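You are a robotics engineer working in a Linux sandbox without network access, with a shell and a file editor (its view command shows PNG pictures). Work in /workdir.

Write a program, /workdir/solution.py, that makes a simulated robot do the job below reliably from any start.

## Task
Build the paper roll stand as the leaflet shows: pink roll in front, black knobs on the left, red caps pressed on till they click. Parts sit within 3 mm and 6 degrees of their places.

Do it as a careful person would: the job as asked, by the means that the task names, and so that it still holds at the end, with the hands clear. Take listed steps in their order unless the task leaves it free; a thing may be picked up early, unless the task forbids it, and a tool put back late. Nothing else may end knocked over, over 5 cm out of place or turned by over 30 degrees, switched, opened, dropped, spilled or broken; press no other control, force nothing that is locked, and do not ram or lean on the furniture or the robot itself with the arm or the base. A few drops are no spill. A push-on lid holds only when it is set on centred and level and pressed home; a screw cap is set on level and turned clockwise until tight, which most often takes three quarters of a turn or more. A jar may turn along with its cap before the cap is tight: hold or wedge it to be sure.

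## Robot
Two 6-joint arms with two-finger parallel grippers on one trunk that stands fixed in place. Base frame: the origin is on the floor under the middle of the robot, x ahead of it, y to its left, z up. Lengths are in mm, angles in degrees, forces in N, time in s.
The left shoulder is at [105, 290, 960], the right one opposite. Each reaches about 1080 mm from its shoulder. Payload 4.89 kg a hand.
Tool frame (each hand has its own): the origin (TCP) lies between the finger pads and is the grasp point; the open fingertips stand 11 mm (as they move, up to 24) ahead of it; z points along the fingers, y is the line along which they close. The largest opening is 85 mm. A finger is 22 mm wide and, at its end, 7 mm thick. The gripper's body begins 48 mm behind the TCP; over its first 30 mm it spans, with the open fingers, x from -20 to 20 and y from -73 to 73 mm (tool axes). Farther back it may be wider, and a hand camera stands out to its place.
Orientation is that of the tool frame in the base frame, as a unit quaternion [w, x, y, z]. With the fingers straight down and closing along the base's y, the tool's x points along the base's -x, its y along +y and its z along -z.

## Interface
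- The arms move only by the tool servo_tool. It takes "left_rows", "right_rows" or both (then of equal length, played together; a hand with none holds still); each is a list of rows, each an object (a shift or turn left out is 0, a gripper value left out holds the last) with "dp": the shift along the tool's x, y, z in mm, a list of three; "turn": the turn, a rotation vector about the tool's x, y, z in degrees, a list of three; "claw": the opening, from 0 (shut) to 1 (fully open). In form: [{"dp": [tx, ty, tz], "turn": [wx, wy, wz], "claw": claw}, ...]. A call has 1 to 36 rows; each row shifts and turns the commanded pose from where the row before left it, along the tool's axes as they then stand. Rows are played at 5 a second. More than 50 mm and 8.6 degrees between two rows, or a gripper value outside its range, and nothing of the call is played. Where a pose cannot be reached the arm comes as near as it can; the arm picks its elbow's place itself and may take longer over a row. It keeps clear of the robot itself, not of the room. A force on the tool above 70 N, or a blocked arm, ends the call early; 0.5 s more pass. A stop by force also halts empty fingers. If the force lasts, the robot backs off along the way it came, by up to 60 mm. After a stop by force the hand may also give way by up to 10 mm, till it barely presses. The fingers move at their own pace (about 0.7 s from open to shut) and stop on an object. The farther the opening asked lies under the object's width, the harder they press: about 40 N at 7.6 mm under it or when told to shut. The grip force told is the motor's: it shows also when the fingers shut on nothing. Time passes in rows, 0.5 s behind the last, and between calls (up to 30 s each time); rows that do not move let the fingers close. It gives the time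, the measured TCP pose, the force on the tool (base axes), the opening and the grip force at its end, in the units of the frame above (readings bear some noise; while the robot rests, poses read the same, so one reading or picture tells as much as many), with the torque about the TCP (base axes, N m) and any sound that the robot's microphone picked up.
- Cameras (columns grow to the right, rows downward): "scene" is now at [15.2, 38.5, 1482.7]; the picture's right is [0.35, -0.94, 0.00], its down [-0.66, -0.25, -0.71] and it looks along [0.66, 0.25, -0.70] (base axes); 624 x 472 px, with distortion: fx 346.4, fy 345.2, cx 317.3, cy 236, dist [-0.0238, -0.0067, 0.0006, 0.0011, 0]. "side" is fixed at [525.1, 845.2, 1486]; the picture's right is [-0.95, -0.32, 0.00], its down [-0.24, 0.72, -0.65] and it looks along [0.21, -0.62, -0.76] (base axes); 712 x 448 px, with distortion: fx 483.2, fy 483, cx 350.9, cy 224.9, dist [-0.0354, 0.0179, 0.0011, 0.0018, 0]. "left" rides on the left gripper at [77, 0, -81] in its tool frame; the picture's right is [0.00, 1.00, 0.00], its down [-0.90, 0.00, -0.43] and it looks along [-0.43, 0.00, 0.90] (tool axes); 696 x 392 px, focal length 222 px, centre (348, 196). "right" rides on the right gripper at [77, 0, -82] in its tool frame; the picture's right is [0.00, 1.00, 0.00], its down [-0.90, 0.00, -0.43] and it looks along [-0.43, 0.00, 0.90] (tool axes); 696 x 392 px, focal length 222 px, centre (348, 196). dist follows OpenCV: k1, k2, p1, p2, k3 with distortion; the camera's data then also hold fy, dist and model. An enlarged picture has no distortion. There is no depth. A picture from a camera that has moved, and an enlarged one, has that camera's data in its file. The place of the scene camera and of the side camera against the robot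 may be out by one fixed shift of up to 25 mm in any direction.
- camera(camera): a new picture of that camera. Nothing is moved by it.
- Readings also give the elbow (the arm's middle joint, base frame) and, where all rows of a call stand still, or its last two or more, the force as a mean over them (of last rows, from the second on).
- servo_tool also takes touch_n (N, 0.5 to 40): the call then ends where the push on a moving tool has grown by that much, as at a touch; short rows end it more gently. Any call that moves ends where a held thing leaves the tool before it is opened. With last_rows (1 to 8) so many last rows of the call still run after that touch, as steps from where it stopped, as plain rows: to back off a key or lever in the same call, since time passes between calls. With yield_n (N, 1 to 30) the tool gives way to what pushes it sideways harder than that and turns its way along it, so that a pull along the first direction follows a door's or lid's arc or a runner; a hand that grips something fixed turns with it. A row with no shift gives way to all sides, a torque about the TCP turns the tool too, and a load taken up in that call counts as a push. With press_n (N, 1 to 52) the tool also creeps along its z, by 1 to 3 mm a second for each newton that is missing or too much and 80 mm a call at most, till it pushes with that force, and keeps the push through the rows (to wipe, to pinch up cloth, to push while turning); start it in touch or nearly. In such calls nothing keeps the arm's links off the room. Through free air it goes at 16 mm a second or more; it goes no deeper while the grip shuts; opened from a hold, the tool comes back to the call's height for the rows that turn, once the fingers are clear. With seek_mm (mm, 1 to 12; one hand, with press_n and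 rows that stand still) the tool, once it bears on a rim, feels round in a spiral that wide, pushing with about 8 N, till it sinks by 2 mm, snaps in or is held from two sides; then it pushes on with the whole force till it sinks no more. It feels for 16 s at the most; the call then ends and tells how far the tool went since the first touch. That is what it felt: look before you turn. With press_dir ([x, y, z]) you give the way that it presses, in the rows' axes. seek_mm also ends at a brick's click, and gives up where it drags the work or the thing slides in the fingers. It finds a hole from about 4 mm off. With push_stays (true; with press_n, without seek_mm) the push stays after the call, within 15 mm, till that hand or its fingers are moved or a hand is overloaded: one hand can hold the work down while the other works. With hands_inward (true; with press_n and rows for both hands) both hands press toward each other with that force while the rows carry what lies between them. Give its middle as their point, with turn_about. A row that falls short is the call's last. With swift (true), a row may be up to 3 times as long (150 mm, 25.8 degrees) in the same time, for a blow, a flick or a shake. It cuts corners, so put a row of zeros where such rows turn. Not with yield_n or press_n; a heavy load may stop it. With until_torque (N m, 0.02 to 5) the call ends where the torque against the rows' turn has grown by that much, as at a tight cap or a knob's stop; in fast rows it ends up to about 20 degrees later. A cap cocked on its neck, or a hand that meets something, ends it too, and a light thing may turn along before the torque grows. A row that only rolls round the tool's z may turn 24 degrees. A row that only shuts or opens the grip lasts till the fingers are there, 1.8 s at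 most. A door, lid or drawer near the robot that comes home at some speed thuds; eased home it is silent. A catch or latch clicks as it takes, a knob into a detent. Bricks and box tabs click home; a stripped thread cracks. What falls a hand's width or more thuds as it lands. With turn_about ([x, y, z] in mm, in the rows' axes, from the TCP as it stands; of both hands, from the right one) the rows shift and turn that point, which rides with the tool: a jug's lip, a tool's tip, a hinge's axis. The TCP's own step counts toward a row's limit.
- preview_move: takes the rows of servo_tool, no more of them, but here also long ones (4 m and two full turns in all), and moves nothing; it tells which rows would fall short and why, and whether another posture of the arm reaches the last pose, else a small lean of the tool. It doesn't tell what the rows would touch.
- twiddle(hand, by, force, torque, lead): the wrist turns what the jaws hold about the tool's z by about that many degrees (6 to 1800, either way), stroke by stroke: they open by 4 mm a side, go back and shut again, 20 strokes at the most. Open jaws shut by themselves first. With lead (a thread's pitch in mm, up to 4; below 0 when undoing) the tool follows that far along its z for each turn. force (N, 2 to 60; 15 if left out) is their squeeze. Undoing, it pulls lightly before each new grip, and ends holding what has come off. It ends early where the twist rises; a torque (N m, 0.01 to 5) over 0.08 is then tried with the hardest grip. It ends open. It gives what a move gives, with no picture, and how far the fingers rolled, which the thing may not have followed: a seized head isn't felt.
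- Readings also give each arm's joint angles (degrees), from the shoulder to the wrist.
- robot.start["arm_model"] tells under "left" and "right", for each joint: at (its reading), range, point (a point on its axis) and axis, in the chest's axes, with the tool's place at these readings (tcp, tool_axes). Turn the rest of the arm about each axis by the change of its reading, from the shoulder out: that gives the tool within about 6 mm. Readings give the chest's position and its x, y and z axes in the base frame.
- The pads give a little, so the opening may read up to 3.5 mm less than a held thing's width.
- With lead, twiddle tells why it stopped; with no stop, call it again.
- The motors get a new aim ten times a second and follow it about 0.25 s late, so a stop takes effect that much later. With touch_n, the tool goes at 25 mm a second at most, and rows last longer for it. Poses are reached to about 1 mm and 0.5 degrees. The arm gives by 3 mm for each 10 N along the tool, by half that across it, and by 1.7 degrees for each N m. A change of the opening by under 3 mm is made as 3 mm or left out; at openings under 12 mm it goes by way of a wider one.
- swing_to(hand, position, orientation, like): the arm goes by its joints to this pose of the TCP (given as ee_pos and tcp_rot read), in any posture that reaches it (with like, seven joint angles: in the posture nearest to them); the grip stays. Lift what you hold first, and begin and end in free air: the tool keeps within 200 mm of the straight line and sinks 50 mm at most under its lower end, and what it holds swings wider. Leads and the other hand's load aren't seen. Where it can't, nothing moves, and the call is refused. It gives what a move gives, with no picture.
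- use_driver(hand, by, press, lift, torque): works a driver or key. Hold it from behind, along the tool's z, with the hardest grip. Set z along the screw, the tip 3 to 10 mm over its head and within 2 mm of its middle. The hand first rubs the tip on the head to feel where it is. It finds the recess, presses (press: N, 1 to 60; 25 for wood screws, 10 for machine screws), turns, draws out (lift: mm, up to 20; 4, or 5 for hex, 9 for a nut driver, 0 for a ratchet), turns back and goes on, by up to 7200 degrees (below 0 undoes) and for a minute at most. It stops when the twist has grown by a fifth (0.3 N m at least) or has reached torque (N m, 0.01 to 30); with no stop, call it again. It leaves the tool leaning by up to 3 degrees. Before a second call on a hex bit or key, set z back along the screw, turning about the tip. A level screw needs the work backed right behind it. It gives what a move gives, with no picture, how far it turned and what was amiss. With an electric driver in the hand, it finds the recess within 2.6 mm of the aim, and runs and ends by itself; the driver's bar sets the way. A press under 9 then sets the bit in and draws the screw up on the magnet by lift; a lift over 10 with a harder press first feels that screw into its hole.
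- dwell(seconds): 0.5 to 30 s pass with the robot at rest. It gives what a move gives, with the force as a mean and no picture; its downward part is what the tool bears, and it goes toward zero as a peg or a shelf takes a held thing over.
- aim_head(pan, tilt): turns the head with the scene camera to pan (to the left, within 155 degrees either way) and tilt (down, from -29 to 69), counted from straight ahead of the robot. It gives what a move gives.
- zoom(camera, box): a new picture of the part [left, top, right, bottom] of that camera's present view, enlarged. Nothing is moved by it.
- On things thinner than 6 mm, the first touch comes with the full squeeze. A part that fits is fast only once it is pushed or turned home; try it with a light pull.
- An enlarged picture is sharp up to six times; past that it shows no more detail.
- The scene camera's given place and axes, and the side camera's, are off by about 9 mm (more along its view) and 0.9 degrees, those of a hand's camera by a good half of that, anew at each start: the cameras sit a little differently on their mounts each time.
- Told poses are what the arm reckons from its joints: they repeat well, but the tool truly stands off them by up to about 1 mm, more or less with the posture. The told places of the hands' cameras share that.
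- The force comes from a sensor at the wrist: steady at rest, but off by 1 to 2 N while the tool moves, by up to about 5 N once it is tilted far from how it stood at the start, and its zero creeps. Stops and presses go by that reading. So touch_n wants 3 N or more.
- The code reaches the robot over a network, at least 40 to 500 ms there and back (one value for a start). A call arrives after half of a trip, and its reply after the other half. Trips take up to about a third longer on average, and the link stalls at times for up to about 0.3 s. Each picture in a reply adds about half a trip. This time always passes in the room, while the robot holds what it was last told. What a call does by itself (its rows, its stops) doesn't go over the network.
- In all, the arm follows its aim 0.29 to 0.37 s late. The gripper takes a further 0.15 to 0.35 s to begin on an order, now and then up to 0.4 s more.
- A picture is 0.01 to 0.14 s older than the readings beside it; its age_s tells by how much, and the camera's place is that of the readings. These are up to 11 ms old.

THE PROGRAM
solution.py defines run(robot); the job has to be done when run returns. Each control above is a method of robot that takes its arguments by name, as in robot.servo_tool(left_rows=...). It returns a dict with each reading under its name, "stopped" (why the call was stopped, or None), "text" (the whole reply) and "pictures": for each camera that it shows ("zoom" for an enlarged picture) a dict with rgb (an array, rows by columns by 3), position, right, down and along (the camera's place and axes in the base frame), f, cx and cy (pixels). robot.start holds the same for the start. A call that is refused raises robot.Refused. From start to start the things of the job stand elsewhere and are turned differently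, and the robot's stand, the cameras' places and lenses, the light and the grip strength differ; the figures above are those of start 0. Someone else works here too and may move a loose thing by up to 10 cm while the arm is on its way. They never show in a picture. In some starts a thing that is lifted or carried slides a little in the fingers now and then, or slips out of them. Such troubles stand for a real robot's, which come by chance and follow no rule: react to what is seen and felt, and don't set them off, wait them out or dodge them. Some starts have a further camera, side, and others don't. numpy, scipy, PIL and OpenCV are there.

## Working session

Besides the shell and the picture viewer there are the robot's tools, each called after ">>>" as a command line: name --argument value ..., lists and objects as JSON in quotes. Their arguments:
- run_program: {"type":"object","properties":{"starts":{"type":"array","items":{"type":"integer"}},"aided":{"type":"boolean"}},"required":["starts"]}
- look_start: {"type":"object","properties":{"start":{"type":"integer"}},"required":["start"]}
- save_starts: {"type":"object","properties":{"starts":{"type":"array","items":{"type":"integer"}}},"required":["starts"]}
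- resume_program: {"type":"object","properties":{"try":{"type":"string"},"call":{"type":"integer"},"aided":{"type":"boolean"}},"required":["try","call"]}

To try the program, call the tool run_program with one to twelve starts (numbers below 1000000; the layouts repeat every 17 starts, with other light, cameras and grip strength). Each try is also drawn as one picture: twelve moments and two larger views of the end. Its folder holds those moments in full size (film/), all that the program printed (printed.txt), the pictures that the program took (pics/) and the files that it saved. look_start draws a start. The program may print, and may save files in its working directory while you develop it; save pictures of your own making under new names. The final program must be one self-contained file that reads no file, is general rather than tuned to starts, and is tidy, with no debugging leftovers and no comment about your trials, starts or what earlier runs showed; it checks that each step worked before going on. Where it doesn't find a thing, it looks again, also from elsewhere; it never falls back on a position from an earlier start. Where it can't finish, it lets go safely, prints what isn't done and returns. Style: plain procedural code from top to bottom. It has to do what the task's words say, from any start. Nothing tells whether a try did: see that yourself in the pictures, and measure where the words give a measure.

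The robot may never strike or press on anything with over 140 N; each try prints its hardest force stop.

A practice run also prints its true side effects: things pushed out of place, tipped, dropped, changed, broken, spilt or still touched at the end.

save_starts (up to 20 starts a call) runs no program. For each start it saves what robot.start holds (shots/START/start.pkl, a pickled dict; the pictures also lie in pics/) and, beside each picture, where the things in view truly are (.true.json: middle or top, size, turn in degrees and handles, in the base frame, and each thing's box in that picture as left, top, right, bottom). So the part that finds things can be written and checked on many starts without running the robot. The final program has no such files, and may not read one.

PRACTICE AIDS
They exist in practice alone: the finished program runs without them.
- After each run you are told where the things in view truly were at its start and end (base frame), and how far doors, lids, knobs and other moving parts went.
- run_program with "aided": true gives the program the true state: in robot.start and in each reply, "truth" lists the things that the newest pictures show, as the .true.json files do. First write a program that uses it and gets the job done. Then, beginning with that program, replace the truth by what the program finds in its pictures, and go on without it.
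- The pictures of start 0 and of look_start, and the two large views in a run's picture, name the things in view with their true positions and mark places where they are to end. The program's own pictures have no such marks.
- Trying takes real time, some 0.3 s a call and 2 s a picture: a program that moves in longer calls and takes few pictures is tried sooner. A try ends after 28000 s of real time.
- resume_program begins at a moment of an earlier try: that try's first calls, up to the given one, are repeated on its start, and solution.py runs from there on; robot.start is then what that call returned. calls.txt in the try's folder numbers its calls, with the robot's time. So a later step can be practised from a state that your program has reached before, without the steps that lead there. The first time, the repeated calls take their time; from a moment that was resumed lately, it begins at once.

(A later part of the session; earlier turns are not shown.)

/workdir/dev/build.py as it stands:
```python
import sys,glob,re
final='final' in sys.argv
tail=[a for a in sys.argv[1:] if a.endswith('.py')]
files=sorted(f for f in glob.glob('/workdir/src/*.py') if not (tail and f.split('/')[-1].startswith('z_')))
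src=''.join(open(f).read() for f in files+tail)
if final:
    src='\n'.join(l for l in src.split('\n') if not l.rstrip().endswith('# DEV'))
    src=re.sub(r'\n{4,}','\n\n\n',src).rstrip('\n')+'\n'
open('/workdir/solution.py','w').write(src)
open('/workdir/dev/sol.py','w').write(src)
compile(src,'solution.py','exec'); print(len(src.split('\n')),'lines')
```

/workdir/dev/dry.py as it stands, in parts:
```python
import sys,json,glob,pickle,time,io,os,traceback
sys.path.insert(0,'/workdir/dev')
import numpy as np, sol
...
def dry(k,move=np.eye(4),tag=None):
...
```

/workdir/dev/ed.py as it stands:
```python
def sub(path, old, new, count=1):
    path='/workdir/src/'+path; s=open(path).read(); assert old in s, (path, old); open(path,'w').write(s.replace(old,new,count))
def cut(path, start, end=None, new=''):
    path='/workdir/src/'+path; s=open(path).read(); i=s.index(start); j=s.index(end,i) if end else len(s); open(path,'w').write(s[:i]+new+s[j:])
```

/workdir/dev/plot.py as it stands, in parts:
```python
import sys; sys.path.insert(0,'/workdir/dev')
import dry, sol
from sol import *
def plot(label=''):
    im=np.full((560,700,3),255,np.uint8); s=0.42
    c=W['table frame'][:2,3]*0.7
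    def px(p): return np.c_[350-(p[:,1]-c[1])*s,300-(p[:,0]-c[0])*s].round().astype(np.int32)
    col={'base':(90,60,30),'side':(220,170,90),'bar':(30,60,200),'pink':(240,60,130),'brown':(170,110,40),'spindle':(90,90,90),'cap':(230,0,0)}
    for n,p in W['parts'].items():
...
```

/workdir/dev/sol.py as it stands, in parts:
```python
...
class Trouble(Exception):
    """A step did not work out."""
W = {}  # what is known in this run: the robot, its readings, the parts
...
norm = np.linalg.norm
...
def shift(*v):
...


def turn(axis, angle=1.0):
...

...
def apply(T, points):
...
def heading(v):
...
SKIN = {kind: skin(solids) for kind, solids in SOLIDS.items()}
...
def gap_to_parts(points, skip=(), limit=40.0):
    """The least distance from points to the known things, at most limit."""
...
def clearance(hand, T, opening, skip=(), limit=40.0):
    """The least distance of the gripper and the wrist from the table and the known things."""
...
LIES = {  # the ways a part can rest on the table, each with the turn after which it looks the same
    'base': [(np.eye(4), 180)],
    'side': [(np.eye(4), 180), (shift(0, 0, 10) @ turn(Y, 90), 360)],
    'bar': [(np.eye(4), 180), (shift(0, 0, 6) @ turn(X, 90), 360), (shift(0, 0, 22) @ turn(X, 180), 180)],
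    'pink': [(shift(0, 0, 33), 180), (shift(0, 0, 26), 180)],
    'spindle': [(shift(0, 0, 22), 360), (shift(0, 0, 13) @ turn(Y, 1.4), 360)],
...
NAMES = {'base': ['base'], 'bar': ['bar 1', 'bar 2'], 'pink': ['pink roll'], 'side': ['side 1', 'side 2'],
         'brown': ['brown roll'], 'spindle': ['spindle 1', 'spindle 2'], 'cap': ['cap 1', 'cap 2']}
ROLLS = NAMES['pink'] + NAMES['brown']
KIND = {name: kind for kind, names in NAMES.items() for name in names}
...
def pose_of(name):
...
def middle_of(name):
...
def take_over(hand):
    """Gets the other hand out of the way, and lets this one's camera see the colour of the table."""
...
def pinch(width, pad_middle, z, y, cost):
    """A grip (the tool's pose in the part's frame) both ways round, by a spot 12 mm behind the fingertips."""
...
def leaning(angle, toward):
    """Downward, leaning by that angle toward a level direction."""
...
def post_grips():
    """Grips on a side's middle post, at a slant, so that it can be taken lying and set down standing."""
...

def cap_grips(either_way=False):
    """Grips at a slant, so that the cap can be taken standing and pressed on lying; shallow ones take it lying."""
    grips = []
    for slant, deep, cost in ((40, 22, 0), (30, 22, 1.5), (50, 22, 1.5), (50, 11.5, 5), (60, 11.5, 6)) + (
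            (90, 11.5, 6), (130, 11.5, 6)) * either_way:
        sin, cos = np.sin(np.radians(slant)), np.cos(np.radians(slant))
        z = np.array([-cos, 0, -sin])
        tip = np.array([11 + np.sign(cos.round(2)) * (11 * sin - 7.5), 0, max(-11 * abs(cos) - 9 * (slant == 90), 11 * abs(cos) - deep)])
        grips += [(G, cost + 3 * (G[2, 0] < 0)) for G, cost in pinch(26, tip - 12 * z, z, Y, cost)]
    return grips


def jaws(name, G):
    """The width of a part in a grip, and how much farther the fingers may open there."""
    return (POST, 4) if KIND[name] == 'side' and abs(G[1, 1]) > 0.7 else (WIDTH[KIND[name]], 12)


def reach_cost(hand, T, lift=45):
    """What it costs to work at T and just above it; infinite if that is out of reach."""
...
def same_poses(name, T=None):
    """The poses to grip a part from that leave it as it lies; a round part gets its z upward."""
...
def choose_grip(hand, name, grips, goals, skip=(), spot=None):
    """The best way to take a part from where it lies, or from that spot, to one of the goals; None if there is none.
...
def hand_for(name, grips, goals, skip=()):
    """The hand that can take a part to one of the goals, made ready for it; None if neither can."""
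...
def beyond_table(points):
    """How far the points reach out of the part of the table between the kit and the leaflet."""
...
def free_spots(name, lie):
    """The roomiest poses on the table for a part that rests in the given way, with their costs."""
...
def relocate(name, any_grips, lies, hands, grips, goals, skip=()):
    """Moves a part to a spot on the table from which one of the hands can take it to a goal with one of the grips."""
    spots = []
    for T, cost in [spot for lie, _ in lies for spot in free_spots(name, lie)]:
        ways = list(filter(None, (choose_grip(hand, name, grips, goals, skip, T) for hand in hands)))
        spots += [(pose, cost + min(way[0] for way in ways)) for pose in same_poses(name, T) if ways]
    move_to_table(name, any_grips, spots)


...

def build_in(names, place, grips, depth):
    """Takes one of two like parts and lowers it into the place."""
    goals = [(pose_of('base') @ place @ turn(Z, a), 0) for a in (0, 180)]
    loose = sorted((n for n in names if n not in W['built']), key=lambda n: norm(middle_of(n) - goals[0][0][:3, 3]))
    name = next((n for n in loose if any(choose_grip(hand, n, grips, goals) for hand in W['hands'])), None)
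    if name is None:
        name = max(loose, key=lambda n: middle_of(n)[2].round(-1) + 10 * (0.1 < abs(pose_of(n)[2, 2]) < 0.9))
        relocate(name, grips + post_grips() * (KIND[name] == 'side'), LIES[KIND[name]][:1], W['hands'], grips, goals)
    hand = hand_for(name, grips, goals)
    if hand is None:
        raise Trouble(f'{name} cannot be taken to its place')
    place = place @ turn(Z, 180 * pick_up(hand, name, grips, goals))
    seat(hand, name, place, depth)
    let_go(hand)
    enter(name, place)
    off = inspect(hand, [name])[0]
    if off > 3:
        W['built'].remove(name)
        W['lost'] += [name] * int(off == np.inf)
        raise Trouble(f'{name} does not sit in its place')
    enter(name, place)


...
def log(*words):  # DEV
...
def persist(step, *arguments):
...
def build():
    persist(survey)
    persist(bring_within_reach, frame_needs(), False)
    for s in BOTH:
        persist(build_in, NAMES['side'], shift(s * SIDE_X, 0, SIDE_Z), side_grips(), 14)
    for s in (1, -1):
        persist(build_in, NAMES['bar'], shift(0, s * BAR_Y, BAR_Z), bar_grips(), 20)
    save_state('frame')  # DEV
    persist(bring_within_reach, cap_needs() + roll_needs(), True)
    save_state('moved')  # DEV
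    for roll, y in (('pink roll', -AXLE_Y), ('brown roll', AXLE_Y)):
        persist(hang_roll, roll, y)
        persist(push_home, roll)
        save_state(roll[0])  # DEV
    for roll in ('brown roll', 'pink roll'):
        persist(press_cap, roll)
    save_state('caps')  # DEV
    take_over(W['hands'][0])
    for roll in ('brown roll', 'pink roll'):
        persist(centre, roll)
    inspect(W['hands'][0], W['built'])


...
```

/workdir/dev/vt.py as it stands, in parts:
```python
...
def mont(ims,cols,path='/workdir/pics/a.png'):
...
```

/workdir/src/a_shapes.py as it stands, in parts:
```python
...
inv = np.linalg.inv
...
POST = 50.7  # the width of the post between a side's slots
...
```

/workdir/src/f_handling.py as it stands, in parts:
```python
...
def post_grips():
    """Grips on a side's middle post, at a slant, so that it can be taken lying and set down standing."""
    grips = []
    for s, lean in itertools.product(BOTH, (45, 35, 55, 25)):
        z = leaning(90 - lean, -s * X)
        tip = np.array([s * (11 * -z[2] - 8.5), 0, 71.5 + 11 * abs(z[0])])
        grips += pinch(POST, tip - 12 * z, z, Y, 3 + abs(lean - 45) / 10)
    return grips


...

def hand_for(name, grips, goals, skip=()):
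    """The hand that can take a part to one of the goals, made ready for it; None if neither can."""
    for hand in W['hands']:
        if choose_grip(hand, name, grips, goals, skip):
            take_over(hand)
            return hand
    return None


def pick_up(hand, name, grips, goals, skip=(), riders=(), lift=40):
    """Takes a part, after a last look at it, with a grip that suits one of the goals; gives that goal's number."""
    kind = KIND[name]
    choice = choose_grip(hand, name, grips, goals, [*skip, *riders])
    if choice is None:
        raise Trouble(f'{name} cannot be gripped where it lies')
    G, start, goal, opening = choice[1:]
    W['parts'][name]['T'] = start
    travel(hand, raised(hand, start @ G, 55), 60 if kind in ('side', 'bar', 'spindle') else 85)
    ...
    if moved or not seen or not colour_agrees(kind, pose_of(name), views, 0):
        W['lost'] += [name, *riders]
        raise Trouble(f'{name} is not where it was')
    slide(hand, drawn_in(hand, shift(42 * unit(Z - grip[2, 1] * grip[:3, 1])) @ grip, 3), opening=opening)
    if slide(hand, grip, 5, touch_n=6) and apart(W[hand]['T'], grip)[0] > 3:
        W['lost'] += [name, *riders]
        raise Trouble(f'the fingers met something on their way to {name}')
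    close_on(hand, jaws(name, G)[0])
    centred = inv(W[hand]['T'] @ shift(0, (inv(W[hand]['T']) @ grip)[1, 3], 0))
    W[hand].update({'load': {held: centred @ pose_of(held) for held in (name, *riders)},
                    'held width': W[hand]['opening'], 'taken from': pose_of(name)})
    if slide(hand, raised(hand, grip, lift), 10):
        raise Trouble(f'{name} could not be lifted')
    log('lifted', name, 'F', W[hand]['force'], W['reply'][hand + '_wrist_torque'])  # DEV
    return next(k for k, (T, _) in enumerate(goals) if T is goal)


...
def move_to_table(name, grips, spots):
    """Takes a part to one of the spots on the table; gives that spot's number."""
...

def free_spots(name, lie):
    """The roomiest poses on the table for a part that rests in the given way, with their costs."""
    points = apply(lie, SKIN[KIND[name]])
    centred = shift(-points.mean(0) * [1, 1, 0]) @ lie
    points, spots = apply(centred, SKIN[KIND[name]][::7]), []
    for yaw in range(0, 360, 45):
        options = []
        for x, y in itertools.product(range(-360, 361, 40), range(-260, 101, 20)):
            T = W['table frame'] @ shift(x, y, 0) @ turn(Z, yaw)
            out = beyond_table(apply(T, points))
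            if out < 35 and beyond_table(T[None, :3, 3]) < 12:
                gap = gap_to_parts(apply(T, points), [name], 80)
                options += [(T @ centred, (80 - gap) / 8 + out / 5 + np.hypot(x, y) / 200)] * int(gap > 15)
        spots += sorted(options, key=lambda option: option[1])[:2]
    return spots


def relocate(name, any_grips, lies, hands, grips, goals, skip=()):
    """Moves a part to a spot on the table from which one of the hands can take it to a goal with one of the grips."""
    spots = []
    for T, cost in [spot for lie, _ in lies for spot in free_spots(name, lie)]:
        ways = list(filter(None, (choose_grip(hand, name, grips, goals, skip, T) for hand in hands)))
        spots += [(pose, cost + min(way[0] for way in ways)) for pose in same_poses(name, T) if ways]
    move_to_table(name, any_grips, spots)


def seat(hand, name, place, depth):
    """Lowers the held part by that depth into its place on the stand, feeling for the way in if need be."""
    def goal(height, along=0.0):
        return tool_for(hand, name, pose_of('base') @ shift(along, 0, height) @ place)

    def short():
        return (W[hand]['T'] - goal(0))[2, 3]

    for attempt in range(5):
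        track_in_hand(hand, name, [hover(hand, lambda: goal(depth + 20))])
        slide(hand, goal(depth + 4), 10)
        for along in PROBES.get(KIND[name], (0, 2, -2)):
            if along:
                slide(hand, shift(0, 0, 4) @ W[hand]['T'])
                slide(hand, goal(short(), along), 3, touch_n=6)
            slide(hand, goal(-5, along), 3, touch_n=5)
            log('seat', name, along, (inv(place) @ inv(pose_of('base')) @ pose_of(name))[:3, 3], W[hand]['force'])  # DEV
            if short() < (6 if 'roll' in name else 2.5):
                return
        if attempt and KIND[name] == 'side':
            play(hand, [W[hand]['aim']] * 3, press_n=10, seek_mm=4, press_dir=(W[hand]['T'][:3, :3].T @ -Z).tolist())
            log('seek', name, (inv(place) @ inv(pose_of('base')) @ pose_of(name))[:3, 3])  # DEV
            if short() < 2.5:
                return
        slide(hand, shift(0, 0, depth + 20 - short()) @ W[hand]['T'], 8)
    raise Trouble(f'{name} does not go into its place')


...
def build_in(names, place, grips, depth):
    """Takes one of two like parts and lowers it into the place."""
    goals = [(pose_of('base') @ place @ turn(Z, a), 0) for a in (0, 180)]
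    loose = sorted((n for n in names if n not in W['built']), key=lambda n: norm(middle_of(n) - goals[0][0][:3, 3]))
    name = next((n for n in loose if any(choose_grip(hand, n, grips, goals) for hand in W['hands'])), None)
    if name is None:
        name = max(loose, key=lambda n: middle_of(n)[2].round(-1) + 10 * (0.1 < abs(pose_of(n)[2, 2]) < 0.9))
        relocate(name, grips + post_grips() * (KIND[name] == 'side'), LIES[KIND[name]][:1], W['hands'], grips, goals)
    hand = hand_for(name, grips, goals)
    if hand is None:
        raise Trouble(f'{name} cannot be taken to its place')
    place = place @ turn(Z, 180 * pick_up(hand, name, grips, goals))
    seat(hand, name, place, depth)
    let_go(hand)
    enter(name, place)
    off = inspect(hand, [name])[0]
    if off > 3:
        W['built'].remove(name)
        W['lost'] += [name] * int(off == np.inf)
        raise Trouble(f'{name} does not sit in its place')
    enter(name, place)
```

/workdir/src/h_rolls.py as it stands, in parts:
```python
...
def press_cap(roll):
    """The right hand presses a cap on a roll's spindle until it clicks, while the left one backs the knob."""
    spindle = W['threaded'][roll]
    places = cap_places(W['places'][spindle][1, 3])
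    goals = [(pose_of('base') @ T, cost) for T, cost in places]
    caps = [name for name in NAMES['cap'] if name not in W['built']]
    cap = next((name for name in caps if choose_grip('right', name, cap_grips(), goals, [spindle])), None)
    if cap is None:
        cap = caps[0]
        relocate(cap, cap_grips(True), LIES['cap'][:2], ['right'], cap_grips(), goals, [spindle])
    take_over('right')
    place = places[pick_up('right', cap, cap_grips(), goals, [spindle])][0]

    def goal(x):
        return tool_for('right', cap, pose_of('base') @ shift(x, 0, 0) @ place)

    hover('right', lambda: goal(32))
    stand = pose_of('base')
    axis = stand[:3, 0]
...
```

```bash
cd /workdir; cat > /tmp/e8.py <<'EOF'
import sys; sys.path.insert(0,'/workdir/dev')
from ed import *
cut('f_handling.py','def cap_grips','def jaws','''def cap_grips(either_way=False):
    """Grips at a slant, so that a cap can be taken standing, or with the later ones lying, and pressed on."""
    tips = [(40, 10.6, -8.4, 0), (30, 9, -9.5, 1.5), (50, 11.9, -7.1, 1.5), (50, 11.9, -4.4, 5), (60, 13, -5.5, 6)]
    grips = []
    for slant, x, depth, cost in tips + [(90, 11, -9, 6), (130, 10.1, -4.4, 6)] * either_way:
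        z = leaning(90 - slant, -X)
        grips += [(G, cost + 3 * (G[2, 0] < 0)) for G, cost in pinch(26, [x, 0, depth] - 12 * z, z, Y, cost)]
    return grips


''')
sub('f_handling.py',"spots += [(pose, cost + min(way[0] for way in ways)) for pose in same_poses(name, T) if ways]","spots += [(T, cost + min(way[0] for way in ways))] if ways else []")
cut('f_handling.py','def build_in','    hand = hand_for(name, grips, goals)\n    if hand is None:\n        raise Trouble(f\'{name} cannot be taken to its place','''def build_in(kind, place, grips, depth):
    """Takes one of two like parts, a fallen one first, and lowers it into the place."""
    def out_of_reach(name):
        return not any(choose_grip(hand, name, grips, goals) for hand in W['hands'])

    def urgency(name):
        if pose_of(name)[2, 2] < 0.99 or pose_of(name)[2, 3] > W['table'] + 5:
            return 0, -middle_of(name)[2]
        return 1 + out_of_reach(name), norm(middle_of(name) - goals[0][0][:3, 3])

    goals = [(pose_of('base') @ place @ turn(Z, a), 0) for a in (0, 180)]
    name = min((name for name in NAMES[kind] if name not in W['built']), key=urgency)
    if out_of_reach(name):
        relocate(name, grips + post_grips() * (kind == 'side'), LIES[kind][:1], W['hands'], grips, goals)
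''')
sub('z_main.py',"persist(build_in, NAMES['side'],","persist(build_in, 'side',")
sub('z_main.py',"persist(build_in, NAMES['bar'],","persist(build_in, 'bar',")
EOF
python /tmp/e8.py; python dev/build.py; cat > dev/dry2.py <<'EOF'
"""dry runs with a part knocked over or moved: python dev/dry2.py mode n"""
import sys; sys.path.insert(0,'/workdir/dev')
import dry, sol
from sol import *
mode=sys.argv[1]
orig=dry.fake_survey
def free(n): 
    p=apply(pose_of(n),SKIN[KIND[n]]); return gap_to_parts(p,[n,'leaflet','things on the right','things on the left'],5)>0.5 and beyond_table(middle_of(n)[None])<20
def upset(seed):
    r=np.random.default_rng(seed)
    def f(k,move):
        orig(k,move)
        n={'side':'side %d','cap':'cap %d','capmove':'cap %d','capup':'cap %d','bar':'bar %d','barup':'bar %d','spindle':'spindle %d','sidemove':'side %d','barmove':'bar %d','roll':'%s'}[mode]
        n=n%(ROLLS[seed%2] if mode=='roll' else 1+seed%2); T0=pose_of(n)
        for i in range(500):
            d=r.uniform(-70,70,2); c=middle_of(n) if i==0 else c
            if mode=='side': T=shift(*d*.6,0)@T0@turn(Z,r.uniform(-30,30)+180*r.integers(2))@LIES['side'][1][0]
            elif mode=='cap': T=shift(*(c[:2]+d),740)@turn(Z,r.uniform(0,360))@LIES['cap'][1][0]
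            elif mode=='capup': T=shift(*(c[:2]+d),740)@LIES['cap'][2][0]
            elif mode=='bar': T=shift(*d*.4,0)@T0@turn(Z,r.uniform(-15,15)+180*r.integers(2))@LIES['bar'][1][0]
            elif mode=='barup': T=shift(*d*.4,0)@T0@turn(Z,r.uniform(-15,15))@LIES['bar'][2][0]
            elif mode=='spindle': T=shift(*(T0[:2,3]+1.4*d),740)@turn(Z,heading(T0[:,0])+r.uniform(-30,30))@LIES['spindle'][1][0]
            elif mode=='roll': T=shift(*(c[:2]+2*d),766)@turn(Z,heading(T0[:,0])+r.uniform(-30,30))
            else: T=shift(*d,0)@T0@turn(X if mode=='capmove' else Z,r.uniform(-15,15))
            W['parts'][n]['T']=T
            if free(n): break
        else: W['parts'][n]['T']=T0; log('NOT UPSET')
        log('upset',n,pose_of(n)[:3,3],pose_of(n)[:3,2],pose_of(n)[:3,0])
    return f
def one(seed):
    dry.fake_survey=upset(seed); return dry.dry(seed%17,tag=f'{mode}{seed}')
if __name__=='__main__':
    from multiprocessing import Pool
    ks=range(int(sys.argv[2])) if len(sys.argv)==3 and not sys.argv[2].startswith('=') else [int(a.lstrip('=')) for a in sys.argv[2:]]
    with Pool(2) as p:
        for l in p.imap(one,ks): print(l,flush=True)
EOF
export OMP_NUM_THREADS=1; time python dev/dry2.py side 17
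```

```text
2088 lines
side0 left built 10 drags 0 t 510 cpu 16 ok
side1 left built 10 drags 0 t 540 cpu 16 ok
side2 left built 10 drags 4 t 640 cpu 27 ok
side3 left built 10 drags 0 t 540 cpu 19 ok
side4 left built 0 drags 0 t 7 cpu 4 TROUBLE side 1 cannot be taken to a free spot @build_in>relocate>move_to_table
side5 left built 0 drags 0 t 7 cpu 3 TROUBLE side 2 cannot be taken to a free spot @build_in>relocate>move_to_table
side6 left built 10 drags 0 t 498 cpu 18 ok
side7 left built 10 drags 1 t 563 cpu 21 ok
side8 left built 10 drags 0 t 505 cpu 16 ok
side9 right built 10 drags 1 t 560 cpu 27 ok
side10 left built 0 drags 1 t 24 cpu 4 TROUBLE side 1 cannot be taken to a free spot @build_in>relocate>move_to_table
side11 right built 10 drags 3 t 598 cpu 25 ok
side12 left built 10 drags 2 t 639 cpu 23 ok
side13 left built 10 drags 0 t 541 cpu 17 ok
side14 left built 10 drags 0 t 507 cpu 18 ok
side15 left built 0 drags 0 t 6 cpu 2 TROUBLE side 2 cannot be taken to a free spot @build_in>relocate>move_to_table
side16 right built 0 drags 0 t 7 cpu 3 TROUBLE side 1 cannot be taken to a free spot @build_in>relocate>move_to_table
real	2m12.527s
user	4m20.269s
sys	0m0.080s
```

```bash
cd /workdir; grep -c "NOT UPSET" dry/side*.txt | tr '\n' ' '; cat > /tmp/t.py <<'EOF'
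import sys; sys.argv=['x','side']; sys.path.insert(0,'/workdir/dev')
import dry2, dry, sol
from sol import *
from plot import plot
from vt import mont
ims=[]
for seed in (4,5,10,15,16):
    print(dry2.one(seed)[:60]); n='side %d'%(1+seed%2); hand=W['hands'][0]
    spots=free_spots(n,np.eye(4)); print(' spots',len(spots),np.round([c for _,c in spots],1))
    print(' take',[(round(c),round(reach_cost(hand,pose_of(n)@G),1),round(clearance(hand,pose_of(n)@G,55.7,[n],8),1)) for G,c in post_grips() if (pose_of(n)@G)[2,2]<-.3])
    for k,(T,c) in enumerate(spots[::2]): W['parts'][f's{k}']={'kind':'rest','T':T@np.diag([1/6,85/40,1,1])}
    ims.append(plot(seed)[40:420,100:600])
mont(ims,3)
EOF
python /tmp/t.py | sed 's/np.float64//g'
```

```text
dry/side0.txt:1 dry/side1.txt:0 dry/side10.txt:0 dry/side11.txt:1 dry/side12.txt:0 dry/side13.txt:0 dry/side14.txt:1 dry/side15.txt:0 dry/side16.txt:0 dry/side2.txt:1 dry/side3.txt:0 dry/side4.txt:0 dry/side5.txt:0 dry/side6.txt:1 dry/side7.txt:0 dry/side8.txt:1 dry/side9.txt:0 side4 left built 0 drags 0 t 7 cpu 4 TROUBLE side 1 cannot b
 spots 16 [ 6.4  6.4  8.6  9.1  6.3  6.9  8.8 12.7  6.4  6.4  8.6  9.1  6.3  6.9  8.8 12.7]
 take [(3, inf, (-9.9)), (3, inf, (-9.9)), (4, inf, (-9.9)), (4, inf, (-9.9)), (4, inf, (-9.8)), (4, inf, (-9.8)), (5, inf, (-9.9)), (5, inf, (-9.9))]
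side5 left built 0 drags 0 t 7 cpu 3 TROUBLE side 2 cannot b
 spots 10 [9.8 8.8 8.8 8.8 8.8 9.8 8.8 8.8 8.8 8.8]
 take [(3, inf, (-48.9)), (3, inf, (-49.6)), (4, inf, (-49.4)), (4, inf, (-38.8)), (4, inf, (-49.9)), (4, inf, (-49.9)), (5, inf, (-40.4)), (5, inf, (-25.0))]
side10 left built 0 drags 1 t 24 cpu 4 TROUBLE side 1 cannot
 spots 8 [4.6 4.6 7.6 7.7 4.6 4.6 7.6 7.7]
 take [(3, inf, (-10.0)), (3, inf, (-10.0)), (4, inf, (-10.0)), (4, inf, (-10.0)), (4, inf, (-10.0)), (4, inf, (-10.0)), (5, inf, (-9.9)), (5, inf, (-9.9))]
side15 left built 0 drags 0 t 6 cpu 2 TROUBLE side 2 cannot 
 spots 12 [ 8.2  8.4  8.8 10.2  8.1  8.5  8.2  8.4  8.8 10.2  8.1  8.5]
 take [(3, inf, (-44.1)), (3, inf, (-29.4)), (4, inf, (-45.2)), (4, inf, (-14.2)), (4, inf, (-34.6)), (4, inf, (-38.1)), (5, inf, (-30.7)), (5, inf, (-2.5))]
side16 right built 0 drags 0 t 7 cpu 3 TROUBLE side 1 cannot
 spots 14 [6.4 6.4 9.1 7.6 7.6 8.8 8.8 6.4 6.4 9.1 7.6 7.6 8.8 8.8]
 take [(3, (0.9), (-9.7)), (3, (0.4), (-9.7)), (4, (0.6), (-9.7)), (4, (0.4), (-9.7)), (4, (1.4), (-9.8)), (4, (0.3), (-9.8)), (5, (0.5), (-9.1)), (5, (0.4), (-9.1))]
```

View /workdir/pics/a.png

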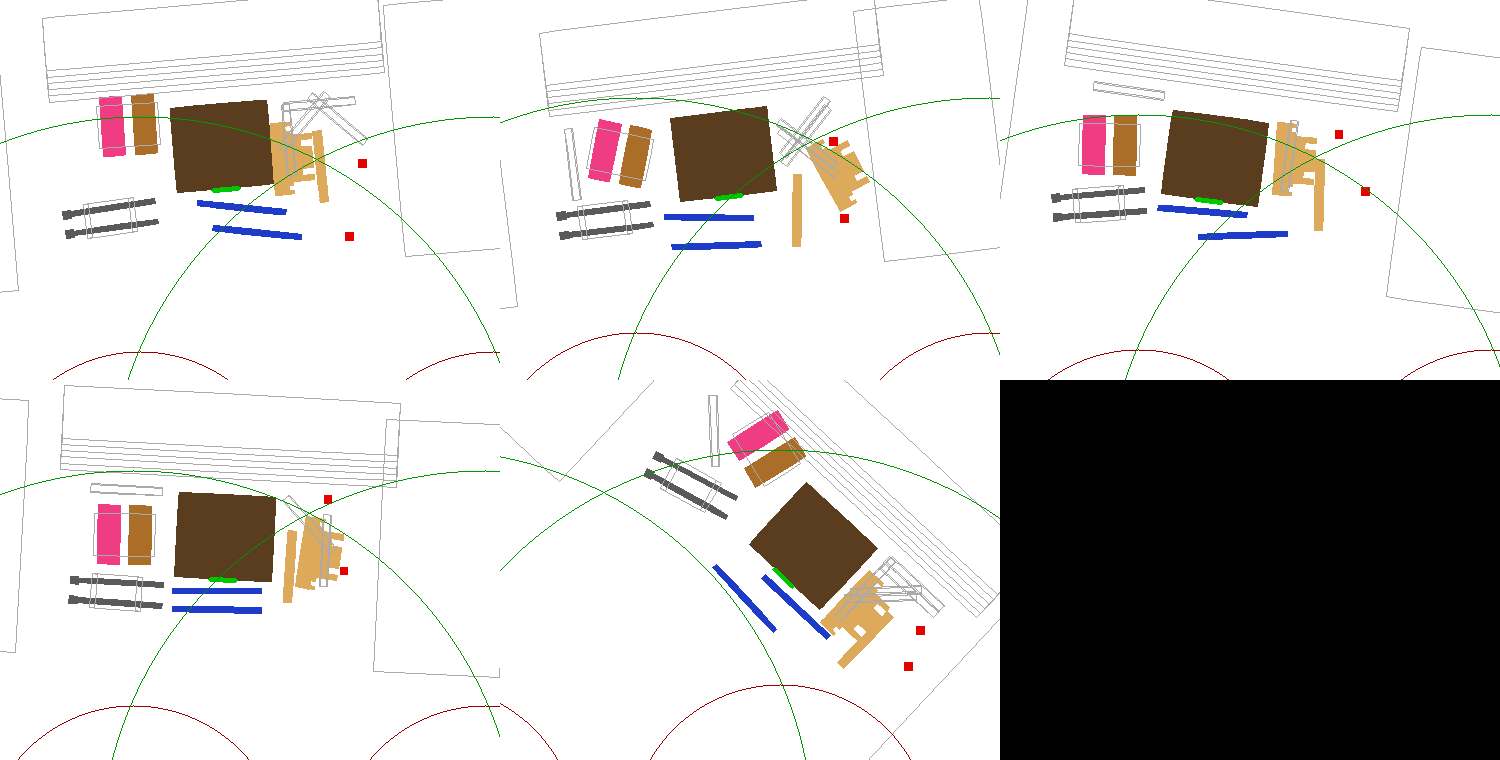

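```bash
cd /workdir; cat > /tmp/e9.py <<'EOF'
import sys; sys.path.insert(0,'/workdir/dev')
from ed import *
sub('f_handling.py','''(45, 35, 55, 25)):
        z = leaning(90 - lean, -s * X)
        tip = np.array([s * (11 * -z[2] - 8.5), 0, 71.5 + 11 * abs(z[0])])
        grips += pinch(POST, tip - 12 * z, z, Y, 3 + abs(lean - 45) / 10)
''','''(45, 35, 55, 25, 10, -5, -20, -35)):
        z = leaning(90 - lean, -s * X)
        tip = np.array([s * (11 * abs(z[2]) - 8.5), 0, 71.5 + 11 * abs(z[0])])
        grips += pinch(POST, tip - 12 * z, z, Y, 3 + abs(lean - 45) / 15)
''')
cut('f_handling.py','def hand_for','def pick_up','''def able_hands(name, grips, goals, skip=()):
    return [hand for hand in W['hands'] if choose_grip(hand, name, grips, goals, skip)]


def hand_for(name, grips, goals, skip=()):
    """A hand that can take a part to one of the goals, made ready for it."""
    hands = able_hands(name, grips, goals, skip)
    if not hands:
        raise Trouble(f'neither hand can take {name} where it is to go')
    take_over(hands[0])
    return hands[0]


''')
sub('f_handling.py','''    if hand is None:
        raise Trouble(f'{name} cannot be taken to a free spot')
''','')
sub('h_rolls.py','''    if hand is None:
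        raise Trouble(f'the {roll} cannot be taken to its place')
''','')
sub('h_rolls.py','''            if hand is None:
                break
''','')
cut('f_handling.py','def free_spots','    for yaw in range(0, 360, 45)','''def centred(name, lie):
    return shift(-apply(lie, SKIN[KIND[name]]).mean(0) * [1, 1, 0]) @ lie


def free_spots(name, lie):
    """The roomiest poses on the table for a part that rests in the given way, with their costs."""
    lie = centred(name, lie)
    points, spots = apply(lie, SKIN[KIND[name]][::7]), []
''')
sub('f_handling.py','options += [(T @ centred,','options += [(T @ lie,')
sub('f_handling.py','''    centred = inv(W[hand]['T'] @ shift(0, (inv(W[hand]['T']) @ grip)[1, 3], 0))
    W[hand].update({'load': {held: centred @ pose_of(held)''','''    into_hand = inv(W[hand]['T'] @ shift(0, (inv(W[hand]['T']) @ grip)[1, 3], 0))
    W[hand].update({'load': {held: into_hand @ pose_of(held)''')
cut('f_handling.py','def relocate','def seat(','''def board_spots(name, lie):
    """Free poses on the base board for a part that rests in the given way, with their costs."""
    poses = [pose_of('base') @ shift(x, 0, 24) @ turn(Z, yaw) @ centred(name, lie)
             for x in (-25, 25) for yaw in range(0, 360, 30)]
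    gaps = [gap_to_parts(apply(T, SKIN[KIND[name]]), [name, 'base'], 40) for T in poses]
    return [(T, (40 - gap) / 8) for T, gap in zip(poses, gaps) if gap > 8]


def serving(name, spots, hands, grips, goals, skip=()):
    """Those spots from which one of the hands can take a part on to a goal, with the cost of that added."""
    ways = [[way[0] for way in (choose_grip(hand, name, grips, goals, skip, T) for hand in hands) if way] for T, _ in spots]
    return [(T, cost + min(onward)) for (T, cost), onward in zip(spots, ways) if onward]


def stand_up(name, grips, goals):
    """Stands a fallen side up on the base board, after laying it there first if it lies awkwardly."""
    upright = serving(name, board_spots(name, np.eye(4)), W['hands'], grips, goals)
    if not able_hands(name, post_grips(), upright):
        flat = board_spots(name, shift(0, 0, 10) @ turn(Y, -90 * np.sign(pose_of(name)[2, 0])))
        move_to_table(name, post_grips(), serving(name, flat, W['hands'], post_grips(), upright))
    move_to_table(name, post_grips(), upright)


''')
cut('f_handling.py','def build_in','    place = place @ turn(Z, 180','''def build_in(kind, place, grips, depth):
    """Takes one of two like parts, a fallen one first, and lowers it into the place."""
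    def urgency(name):
        if pose_of(name)[2, 2] > 0.99 and pose_of(name)[2, 3] < W['table'] + 5:
            return 1 if able_hands(name, grips, goals) else 2, norm(middle_of(name) - goals[0][0][:3, 3])
        holds = grips + post_grips() * (kind == 'side')
        return 0 if able_hands(name, holds, [(pose_of(name), 0)]) else 3, -middle_of(name)[2]

    goals = [(pose_of('base') @ place @ turn(Z, a), 0) for a in (0, 180)]
    name = min((name for name in NAMES[kind] if name not in W['built']), key=urgency)
    if not able_hands(name, grips, goals):
        if kind == 'side' and pose_of(name)[2, 2] < 0.8:
            stand_up(name, grips, goals)
        else:
            move_to_table(name, grips, serving(name, free_spots(name, np.eye(4)), W['hands'], grips, goals))
    hand = hand_for(name, grips, goals)
''')
sub('h_rolls.py',"        relocate(cap, cap_grips(True), LIES['cap'][:2], ['right'], cap_grips(), goals, [spindle])\n",
"""        spots = [spot for lie, _ in LIES['cap'][:2] for spot in free_spots(cap, lie)]
        move_to_table(cap, cap_grips(True), serving(cap, spots, ['right'], cap_grips(), goals, [spindle]))
""")
s=open('/workdir/dev/dry2.py').read().replace("""gap_to_parts(p,[n,'leaflet','things on the right','things on the left'],5)>0.5""","""gap_to_parts(p,[n,'leaflet','things on the left'],5)>0.5""").replace("middle_of(n)[None])<20","middle_of(n)[None])<40"); open('/workdir/dev/dry2.py','w').write(s)
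EOF
python /tmp/e9.py; python dev/build.py; export OMP_NUM_THREADS=1; time python dev/dry2.py side 34 | cut -c1-170
```

```text
2103 lines
side0 left built 10 drags 0 t 510 cpu 18 ok
side1 left built 10 drags 0 t 537 cpu 16 ok
side2 left built 10 drags 4 t 640 cpu 29 ok
side3 left built 10 drags 0 t 538 cpu 19 ok
side4 left built 10 drags 0 t 571 cpu 22 ok
side5 left built 10 drags 0 t 543 cpu 20 ok
side6 left built 10 drags 0 t 498 cpu 18 ok
side7 left built 10 drags 1 t 560 cpu 20 ok
side8 left built 10 drags 0 t 505 cpu 16 ok
side9 right built 10 drags 1 t 555 cpu 25 ok
side10 left built 10 drags 1 t 585 cpu 21 ok
side11 right built 10 drags 3 t 598 cpu 25 ok
side12 left built 10 drags 2 t 636 cpu 21 ok
side13 left built 10 drags 0 t 542 cpu 16 ok
side14 left built 10 drags 0 t 507 cpu 18 ok
side15 left built 10 drags 0 t 573 cpu 20 ok
side16 right built 10 drags 1 t 576 cpu 29 ok
side17 left built 10 drags 0 t 580 cpu 21 ok
side18 left built 10 drags 0 t 568 cpu 17 ok
side19 left built 10 drags 4 t 709 cpu 30 ok
side20 left built 10 drags 0 t 544 cpu 19 ok
side21 left built 10 drags 0 t 545 cpu 19 ok
side22 left built 10 drags 0 t 514 cpu 17 ok
side23 left built 10 drags 0 t 538 cpu 18 ok
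side24 left built 10 drags 1 t 584 cpu 22 ok
side25 left built 10 drags 0 t 535 cpu 17 ok
side26 right built 10 drags 1 t 525 cpu 27 ok
side27 left built 10 drags 1 t 565 cpu 19 ok
side28 right built 10 drags 3 t 628 cpu 27 ok
side29 left built 10 drags 2 t 648 cpu 25 ok
side30 left built 10 drags 0 t 509 cpu 16 ok
side31 left built 10 drags 0 t 545 cpu 18 ok
side32 left built 10 drags 0 t 498 cpu 16 ok
side33 right built 10 drags 1 t 559 cpu 24 ok
real	6m1.334s
user	11m44.726s
sys	0m0.328s
```

>>> run_program --starts '[44,70,41,59,64,65]'

```text
start 44: the program ran to its end; ended at 784 s after 335 calls; force stops 0; side effects: none; picture: runs/020_start44/film.png
truly, at the start (base frame, mm): roll stand base middle [903.0, 218.0, 752.0], turned -98.0 degrees; slotted side middle [849.0, 53.0, 787.0], turned -82.0 degrees; notched bar middle [692.0, 170.0, 751.0], turned -88.0 degrees; slotted side middle [788.0, -11.0, 787.0], turned -91.0 degrees; notched bar middle [749.0, 267.0, 751.0], turned -95.0 degrees; pink bag paper roll middle [908.0, 526.0, 775.0], turned -91.0 degrees; spindle middle [742.0, 511.0, 762.0], turned 4.0 degrees; brown bag paper roll middle [906.0, 451.0, 775.0], turned -91.0 degrees; spindle middle [790.0, 515.0, 762.0], turned -175.0 degrees; spindle cap middle [797.0, -122.0, 751.0], turned -68.0 degrees; spindle cap middle [932.0, -58.0, 751.0], turned -161.0 degrees; spindle rest middle [766.0, 513.0, 751.0], turned 4.0 degrees; blue sleeve middle [717.0, -245.0, 774.0], turned -90.0 degrees; pink sleeve middle [805.0, -245.0, 774.0], turned -90.0 degrees; plain tube middle [717.0, -330.0, 787.0], turned -90.0 degrees; roll cradle middle [907.0, 489.0, 750.0], turned -91.0 degrees
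truly, at the end (base frame, mm): roll stand base middle [885.0, 233.0, 752.0], turned -95.0 degrees; slotted side middle [893.0, 316.0, 797.0], turned -95.0 degrees; notched bar middle [815.0, 240.0, 786.0], turned 85.0 degrees; slotted side middle [878.0, 150.0, 797.0], turned -95.0 degrees; notched bar middle [956.0, 227.0, 786.0], turned -95.0 degrees; pink bag paper roll middle [852.0, 235.0, 824.0], turned 175.0 degrees; spindle middle [852.0, 241.0, 826.0], turned 175.0 degrees; brown bag paper roll middle [920.0, 229.0, 824.0], turned 175.0 degrees; spindle middle [920.0, 234.0, 826.0], turned -5.0 degrees; spindle cap middle [842.0, 131.0, 826.0], turned 175.0 degrees; spindle cap middle [910.0, 125.0, 826.0], turned 175.0 degrees; spindle rest middle [766.0, 513.0, 751.0], turned 4.0 degrees; roll cradle middle [907.0, 489.0, 750.0], turned -91.0 degrees; plain tube middle [717.0, -330.0, 787.0], turned -90.0 degrees; blue sleeve middle [717.0, -245.0, 774.0], turned -90.0 degrees

start 70: the program ran to its end; ended at 934 s after 446 calls; force stops 0; side effects: none; picture: runs/020_start70/film.png
truly, at the start (base frame, mm): roll stand base middle [911.0, 187.0, 752.0], turned 0.0 degrees; slotted side middle [832.0, 25.0, 787.0], turned -90.0 degrees; notched bar middle [681.0, 123.0, 751.0], turned -92.0 degrees; slotted side middle [782.0, -10.0, 787.0], turned -90.0 degrees; notched bar middle [735.0, 189.0, 751.0], turned -97.0 degrees; pink bag paper roll middle [902.0, 508.0, 775.0], turned -97.0 degrees; spindle middle [735.0, 453.0, 762.0], turned -1.0 degrees; brown bag paper roll middle [893.0, 434.0, 775.0], turned -97.0 degrees; spindle middle [783.0, 452.0, 762.0], turned 180.0 degrees; spindle cap middle [712.0,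 -85.0, 751.0], turned 149.0 degrees; spindle cap middle [872.0, -76.0, 751.0], turned 67.0 degrees; spindle rest middle [759.0, 452.0, 751.0], turned -1.0 degrees; blue sleeve middle [717.0, -245.0, 774.0], turned -90.0 degrees; roll cradle middle [897.0, 471.0, 750.0], turned -97.0 degrees; pink sleeve middle [805.0, -245.0, 774.0], turned -90.0 degrees; plain tube middle [717.0, -330.0, 787.0], turned -90.0 degrees
truly, at the end (base frame, mm): roll stand base middle [836.0, 179.0, 752.0], turned -76.0 degrees; slotted side middle [816.0, 259.0, 797.0], turned 104.0 degrees; notched bar middle [768.0, 161.0, 786.0], turned -75.0 degrees; slotted side middle [857.0, 99.0, 797.0], turned 104.0 degrees; notched bar middle [905.0, 196.0, 786.0], turned 104.0 degrees; pink bag paper roll middle [804.0, 170.0, 824.0], turned -166.0 degrees; spindle middle [803.0, 175.0, 826.0], turned -166.0 degrees; brown bag paper roll middle [870.0, 186.0, 824.0], turned -165.0 degrees; spindle middle [869.0, 191.0, 826.0], turned -165.0 degrees; spindle cap middle [830.0, 68.0, 826.0], turned 14.0 degrees; spindle cap middle [896.0, 85.0, 826.0], turned 15.0 degrees; spindle rest middle [760.0, 452.0, 751.0], turned -1.0 degrees; plain tube middle [717.0, -330.0, 787.0], turned -90.0 degrees; blue sleeve middle [717.0, -245.0, 774.0], turned -90.0 degrees

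start 41: the program ran to its end; ended at 951 s after 460 calls; force stops 0; side effects: none; picture: runs/020_start41/film.png
truly, at the start (base frame, mm): roll stand base middle [876.0, 218.0, 752.0], turned -98.0 degrees; slotted side middle [764.0, 53.0, 787.0], turned -95.0 degrees; notched bar middle [654.0, 244.0, 751.0], turned -94.0 degrees; slotted side middle [747.0, -26.0, 787.0], turned -88.0 degrees; notched bar middle [699.0, 224.0, 751.0], turned -94.0 degrees; pink bag paper roll middle [937.0, 498.0, 775.0], turned -104.0 degrees; spindle middle [687.0, 492.0, 762.0], turned 13.0 degrees; brown bag paper roll middle [919.0, 426.0, 775.0], turned -104.0 degrees; spindle middle [734.0, 503.0, 762.0], turned -166.0 degrees; spindle cap middle [690.0, -102.0, 751.0], turned -75.0 degrees; spindle cap middle [891.0, 16.0, 751.0], turned -102.0 degrees; blue sleeve middle [667.0, -245.0, 774.0], turned -90.0 degrees; spindle rest middle [711.0, 498.0, 751.0], turned 13.0 degrees; pink sleeve middle [755.0, -245.0, 774.0], turned -90.0 degrees; plain tube middle [667.0, -330.0, 787.0], turned -90.0 degrees; green sleeve middle [843.0, -245.0, 774.0], turned -90.0 degrees
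truly, at the end (base frame, mm): roll stand base middle [857.0, 221.0, 752.0], turned -100.0 degrees; slotted side middle [872.0, 303.0, 797.0], turned -101.0 degrees; notched bar middle [787.0, 235.0, 786.0], turned -100.0 degrees; slotted side middle [842.0, 140.0, 797.0], turned -100.0 degrees; notched bar middle [927.0, 209.0, 786.0], turned 80.0 degrees; pink bag paper roll middle [824.0, 228.0, 824.0], turned 170.0 degrees; spindle middle [824.0, 231.0, 826.0], turned 170.0 degrees; brown bag paper roll middle [890.0, 215.0, 824.0], turned 170.0 degrees; spindle middle [891.0, 219.0, 826.0], turned 170.0 degrees; spindle cap middle [871.0, 111.0, 826.0], turned 170.0 degrees; spindle cap middle [804.0, 123.0, 826.0], turned 170.0 degrees; spindle rest middle [712.0, 498.0, 751.0], turned 13.0 degrees; plain tube middle [667.0, -330.0, 787.0], turned -90.0 degrees; roll cradle middle [928.0, 462.0, 750.0], turned -104.0 degrees; blue sleeve middle [667.0, -245.0, 774.0], turned -90.0 degrees; paper roll stand leaflet middle [1119.0, 97.0, 873.0], turned -92.0 degrees
build_in: bar 1 slipped out of the fingers
hang_roll: pink roll slipped out of the fingers
hang_roll: brown roll slipped out of the fingers

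start 59: the program ran to its end; ended at 615 s after 321 calls; force stops 0; side effects: none; picture: runs/020_start59/film.png
truly, at the start (base frame, mm): roll stand base middle [824.0, 207.0, 752.0], turned -85.0 degrees; slotted side middle [744.0, 38.0, 787.0], turned -96.0 degrees; notched bar middle [636.0, 196.0, 751.0], turned -92.0 degrees; slotted side middle [722.0, -12.0, 787.0], turned -89.0 degrees; notched bar middle [679.0, 231.0, 751.0], turned -87.0 degrees; pink bag paper roll middle [866.0, 483.0, 775.0], turned -120.0 degrees; spindle middle [644.0, 473.0, 762.0], turned -5.0 degrees; brown bag paper roll middle [828.0, 418.0, 775.0], turned -120.0 degrees; spindle middle [692.0, 469.0, 762.0], turned 176.0 degrees; spindle cap middle [677.0, -106.0, 751.0], turned 84.0 degrees; spindle cap middle [885.0, -19.0, 751.0], turned -10.0 degrees; blue sleeve middle [667.0, -245.0, 774.0], turned -90.0 degrees; pink sleeve middle [755.0, -245.0, 774.0], turned -90.0 degrees; spindle rest middle [668.0, 471.0, 751.0], turned -4.0 degrees; plain tube middle [667.0, -330.0, 787.0], turned -90.0 degrees; green sleeve middle [843.0, -245.0, 774.0], turned -90.0 degrees
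truly, at the end (base frame, mm): roll stand base middle [824.0, 207.0, 752.0], turned -85.0 degrees; slotted side middle [817.0, 289.0, 797.0], turned -84.0 degrees; notched bar middle [754.0, 200.0, 786.0], turned -84.0 degrees; slotted side middle [833.0, 124.0, 797.0], turned -84.0 degrees; notched bar middle [895.0, 214.0, 786.0], turned -84.0 degrees; pink bag paper roll middle [791.0, 202.0, 824.0], turned -175.0 degrees; spindle middle [791.0, 208.0, 826.0], turned -175.0 degrees; brown bag paper roll middle [859.0, 209.0, 824.0], turned -174.0 degrees; spindle middle [858.0, 214.0, 826.0], turned 6.0 degrees; spindle cap middle [869.0, 105.0, 826.0], turned 6.0 degrees; spindle cap middle [801.0, 98.0, 826.0], turned 5.0 degrees; roll cradle middle [847.0, 451.0, 750.0], turned -120.0 degrees; spindle rest middle [666.0, 471.0, 751.0], turned -4.0 degrees; paper roll stand leaflet middle [1071.0, 356.0, 873.0], turned -91.0 degrees; plain tube middle [667.0, -330.0, 787.0], turned -90.0 degrees; blue sleeve middle [667.0, -245.0, 774.0], turned -90.0 degrees

start 64: the program ran to its end; ended at 671 s after 346 calls; force stops 0; side effects: none; picture: runs/020_start64/film.png
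truly, at the start (base frame, mm): roll stand base middle [867.0, 220.0, 752.0], turned -93.0 degrees; slotted side middle [773.0, 51.0, 787.0], turned -84.0 degrees; notched bar middle [638.0, 193.0, 751.0], turned -82.0 degrees; slotted side middle [753.0, -1.0, 787.0], turned -94.0 degrees; notched bar middle [716.0, 228.0, 751.0], turned -86.0 degrees; pink bag paper roll middle [870.0, 472.0, 775.0], turned -93.0 degrees; spindle middle [689.0, 478.0, 762.0], turned -9.0 degrees; brown bag paper roll middle [867.0, 397.0, 775.0], turned -93.0 degrees; spindle middle [737.0, 470.0, 762.0], turned 172.0 degrees; spindle cap middle [634.0, -87.0, 751.0], turned -105.0 degrees; spindle cap middle [773.0, -73.0, 751.0], turned 26.0 degrees; blue sleeve middle [667.0, -245.0, 774.0], turned -90.0 degrees; pink sleeve middle [755.0, -245.0, 774.0], turned -90.0 degrees; plain tube middle [667.0, -330.0, 787.0], turned -90.0 degrees; spindle rest middle [713.0, 474.0, 751.0], turned -9.0 degrees; plain tube middle [755.0, -330.0, 787.0], turned -90.0 degrees
truly, at the end (base frame, mm): roll stand base middle [867.0, 220.0, 752.0], turned -93.0 degrees; slotted side middle [871.0, 302.0, 797.0], turned -93.0 degrees; notched bar middle [796.0, 223.0, 786.0], turned -93.0 degrees; slotted side middle [863.0, 137.0, 797.0], turned -93.0 degrees; notched bar middle [938.0, 215.0, 786.0], turned -93.0 degrees; pink bag paper roll middle [833.0, 220.0, 824.0], turned 177.0 degrees; spindle middle [834.0, 225.0, 826.0], turned -3.0 degrees; brown bag paper roll middle [901.0, 217.0, 824.0], turned 177.0 degrees; spindle middle [902.0, 222.0, 826.0], turned -3.0 degrees; spindle cap middle [828.0, 115.0, 826.0], turned 177.0 degrees; spindle cap middle [896.0, 112.0, 826.0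], turned -3.0 degrees; spindle rest middle [714.0, 474.0, 751.0], turned -9.0 degrees; plain tube middle [667.0, -330.0, 787.0], turned -90.0 degrees; roll cradle middle [869.0, 435.0, 750.0], turned -93.0 degrees; blue sleeve middle [667.0, -245.0, 774.0], turned -90.0 degrees; tube carrier middle [697.0, -520.0, 754.0], turned -90.0 degrees

start 65: the program ran to its end; ended at 321 s after 152 calls; force stops 0; side effects: none; picture: runs/020_start65/film.png
truly, at the start (base frame, mm): roll stand base middle [889.0, 197.0, 752.0], turned -88.0 degrees; slotted side middle [796.0, 35.0, 787.0], turned -90.0 degrees; notched bar middle [697.0, 188.0, 751.0], turned -90.0 degrees; slotted side middle [824.0, -13.0, 787.0], turned -89.0 degrees; notched bar middle [742.0, 173.0, 751.0], turned -94.0 degrees; pink bag paper roll middle [893.0, 490.0, 775.0], turned -63.0 degrees; spindle middle [723.0, 491.0, 762.0], turned -2.0 degrees; brown bag paper roll middle [927.0, 423.0, 775.0], turned -63.0 degrees; spindle middle [771.0, 489.0, 762.0], turned 179.0 degrees; spindle cap middle [700.0, -31.0, 751.0], turned -113.0 degrees; spindle cap middle [885.0, -93.0, 751.0], turned 99.0 degrees; blue sleeve middle [717.0, -245.0, 774.0], turned -90.0 degrees; pink sleeve middle [805.0, -245.0, 774.0], turned -90.0 degrees; spindle rest middle [747.0, 490.0, 751.0], turned -2.0 degrees; plain tube middle [717.0, -330.0, 787.0], turned -90.0 degrees; plain tube middle [805.0, -330.0, 787.0], turned -90.0 degrees
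truly, at the end (base frame, mm): roll stand base middle [889.0, 197.0, 752.0], turned -88.0 degrees; slotted side middle [887.0, 279.0, 797.0], turned -88.0 degrees; notched bar middle [697.0, 188.0, 751.0], turned -90.0 degrees; slotted side middle [893.0, 113.0, 797.0], turned -88.0 degrees; notched bar middle [961.0, 198.0, 786.0], turned 92.0 degrees; pink bag paper roll middle [893.0, 490.0, 775.0], turned -63.0 degrees; spindle middle [723.0, 491.0, 762.0], turned -2.0 degrees; brown bag paper roll middle [927.0, 423.0, 775.0], turned -63.0 degrees; spindle middle [771.0, 489.0, 762.0], turned 179.0 degrees; spindle cap middle [700.0, -31.0, 751.0], turned -113.0 degrees; spindle cap middle [885.0, -93.0, 751.0], turned 99.0 degrees; paper roll stand leaflet middle [1194.0, 293.0, 873.0], turned -84.0 degrees; roll cradle middle [910.0, 457.0, 750.0], turned -63.0 degrees; spindle rest middle [747.0, 490.0, 751.0], turned -2.0 degrees; plain tube middle [717.0, -330.0, 787.0], turned -90.0 degrees; blue sleeve middle [717.0, -245.0, 774.0], turned -90.0 degrees
build_in: bar 1 does not sit in its place
build_in: bar 1 is not where it was
build_in: bar 1 does not sit in its place
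build_in: bar 1 is not where it was
build_in: bar 1 does not sit in its place
build_in: bar 1 is not where it was
not done: bar 1 is not where it was
```

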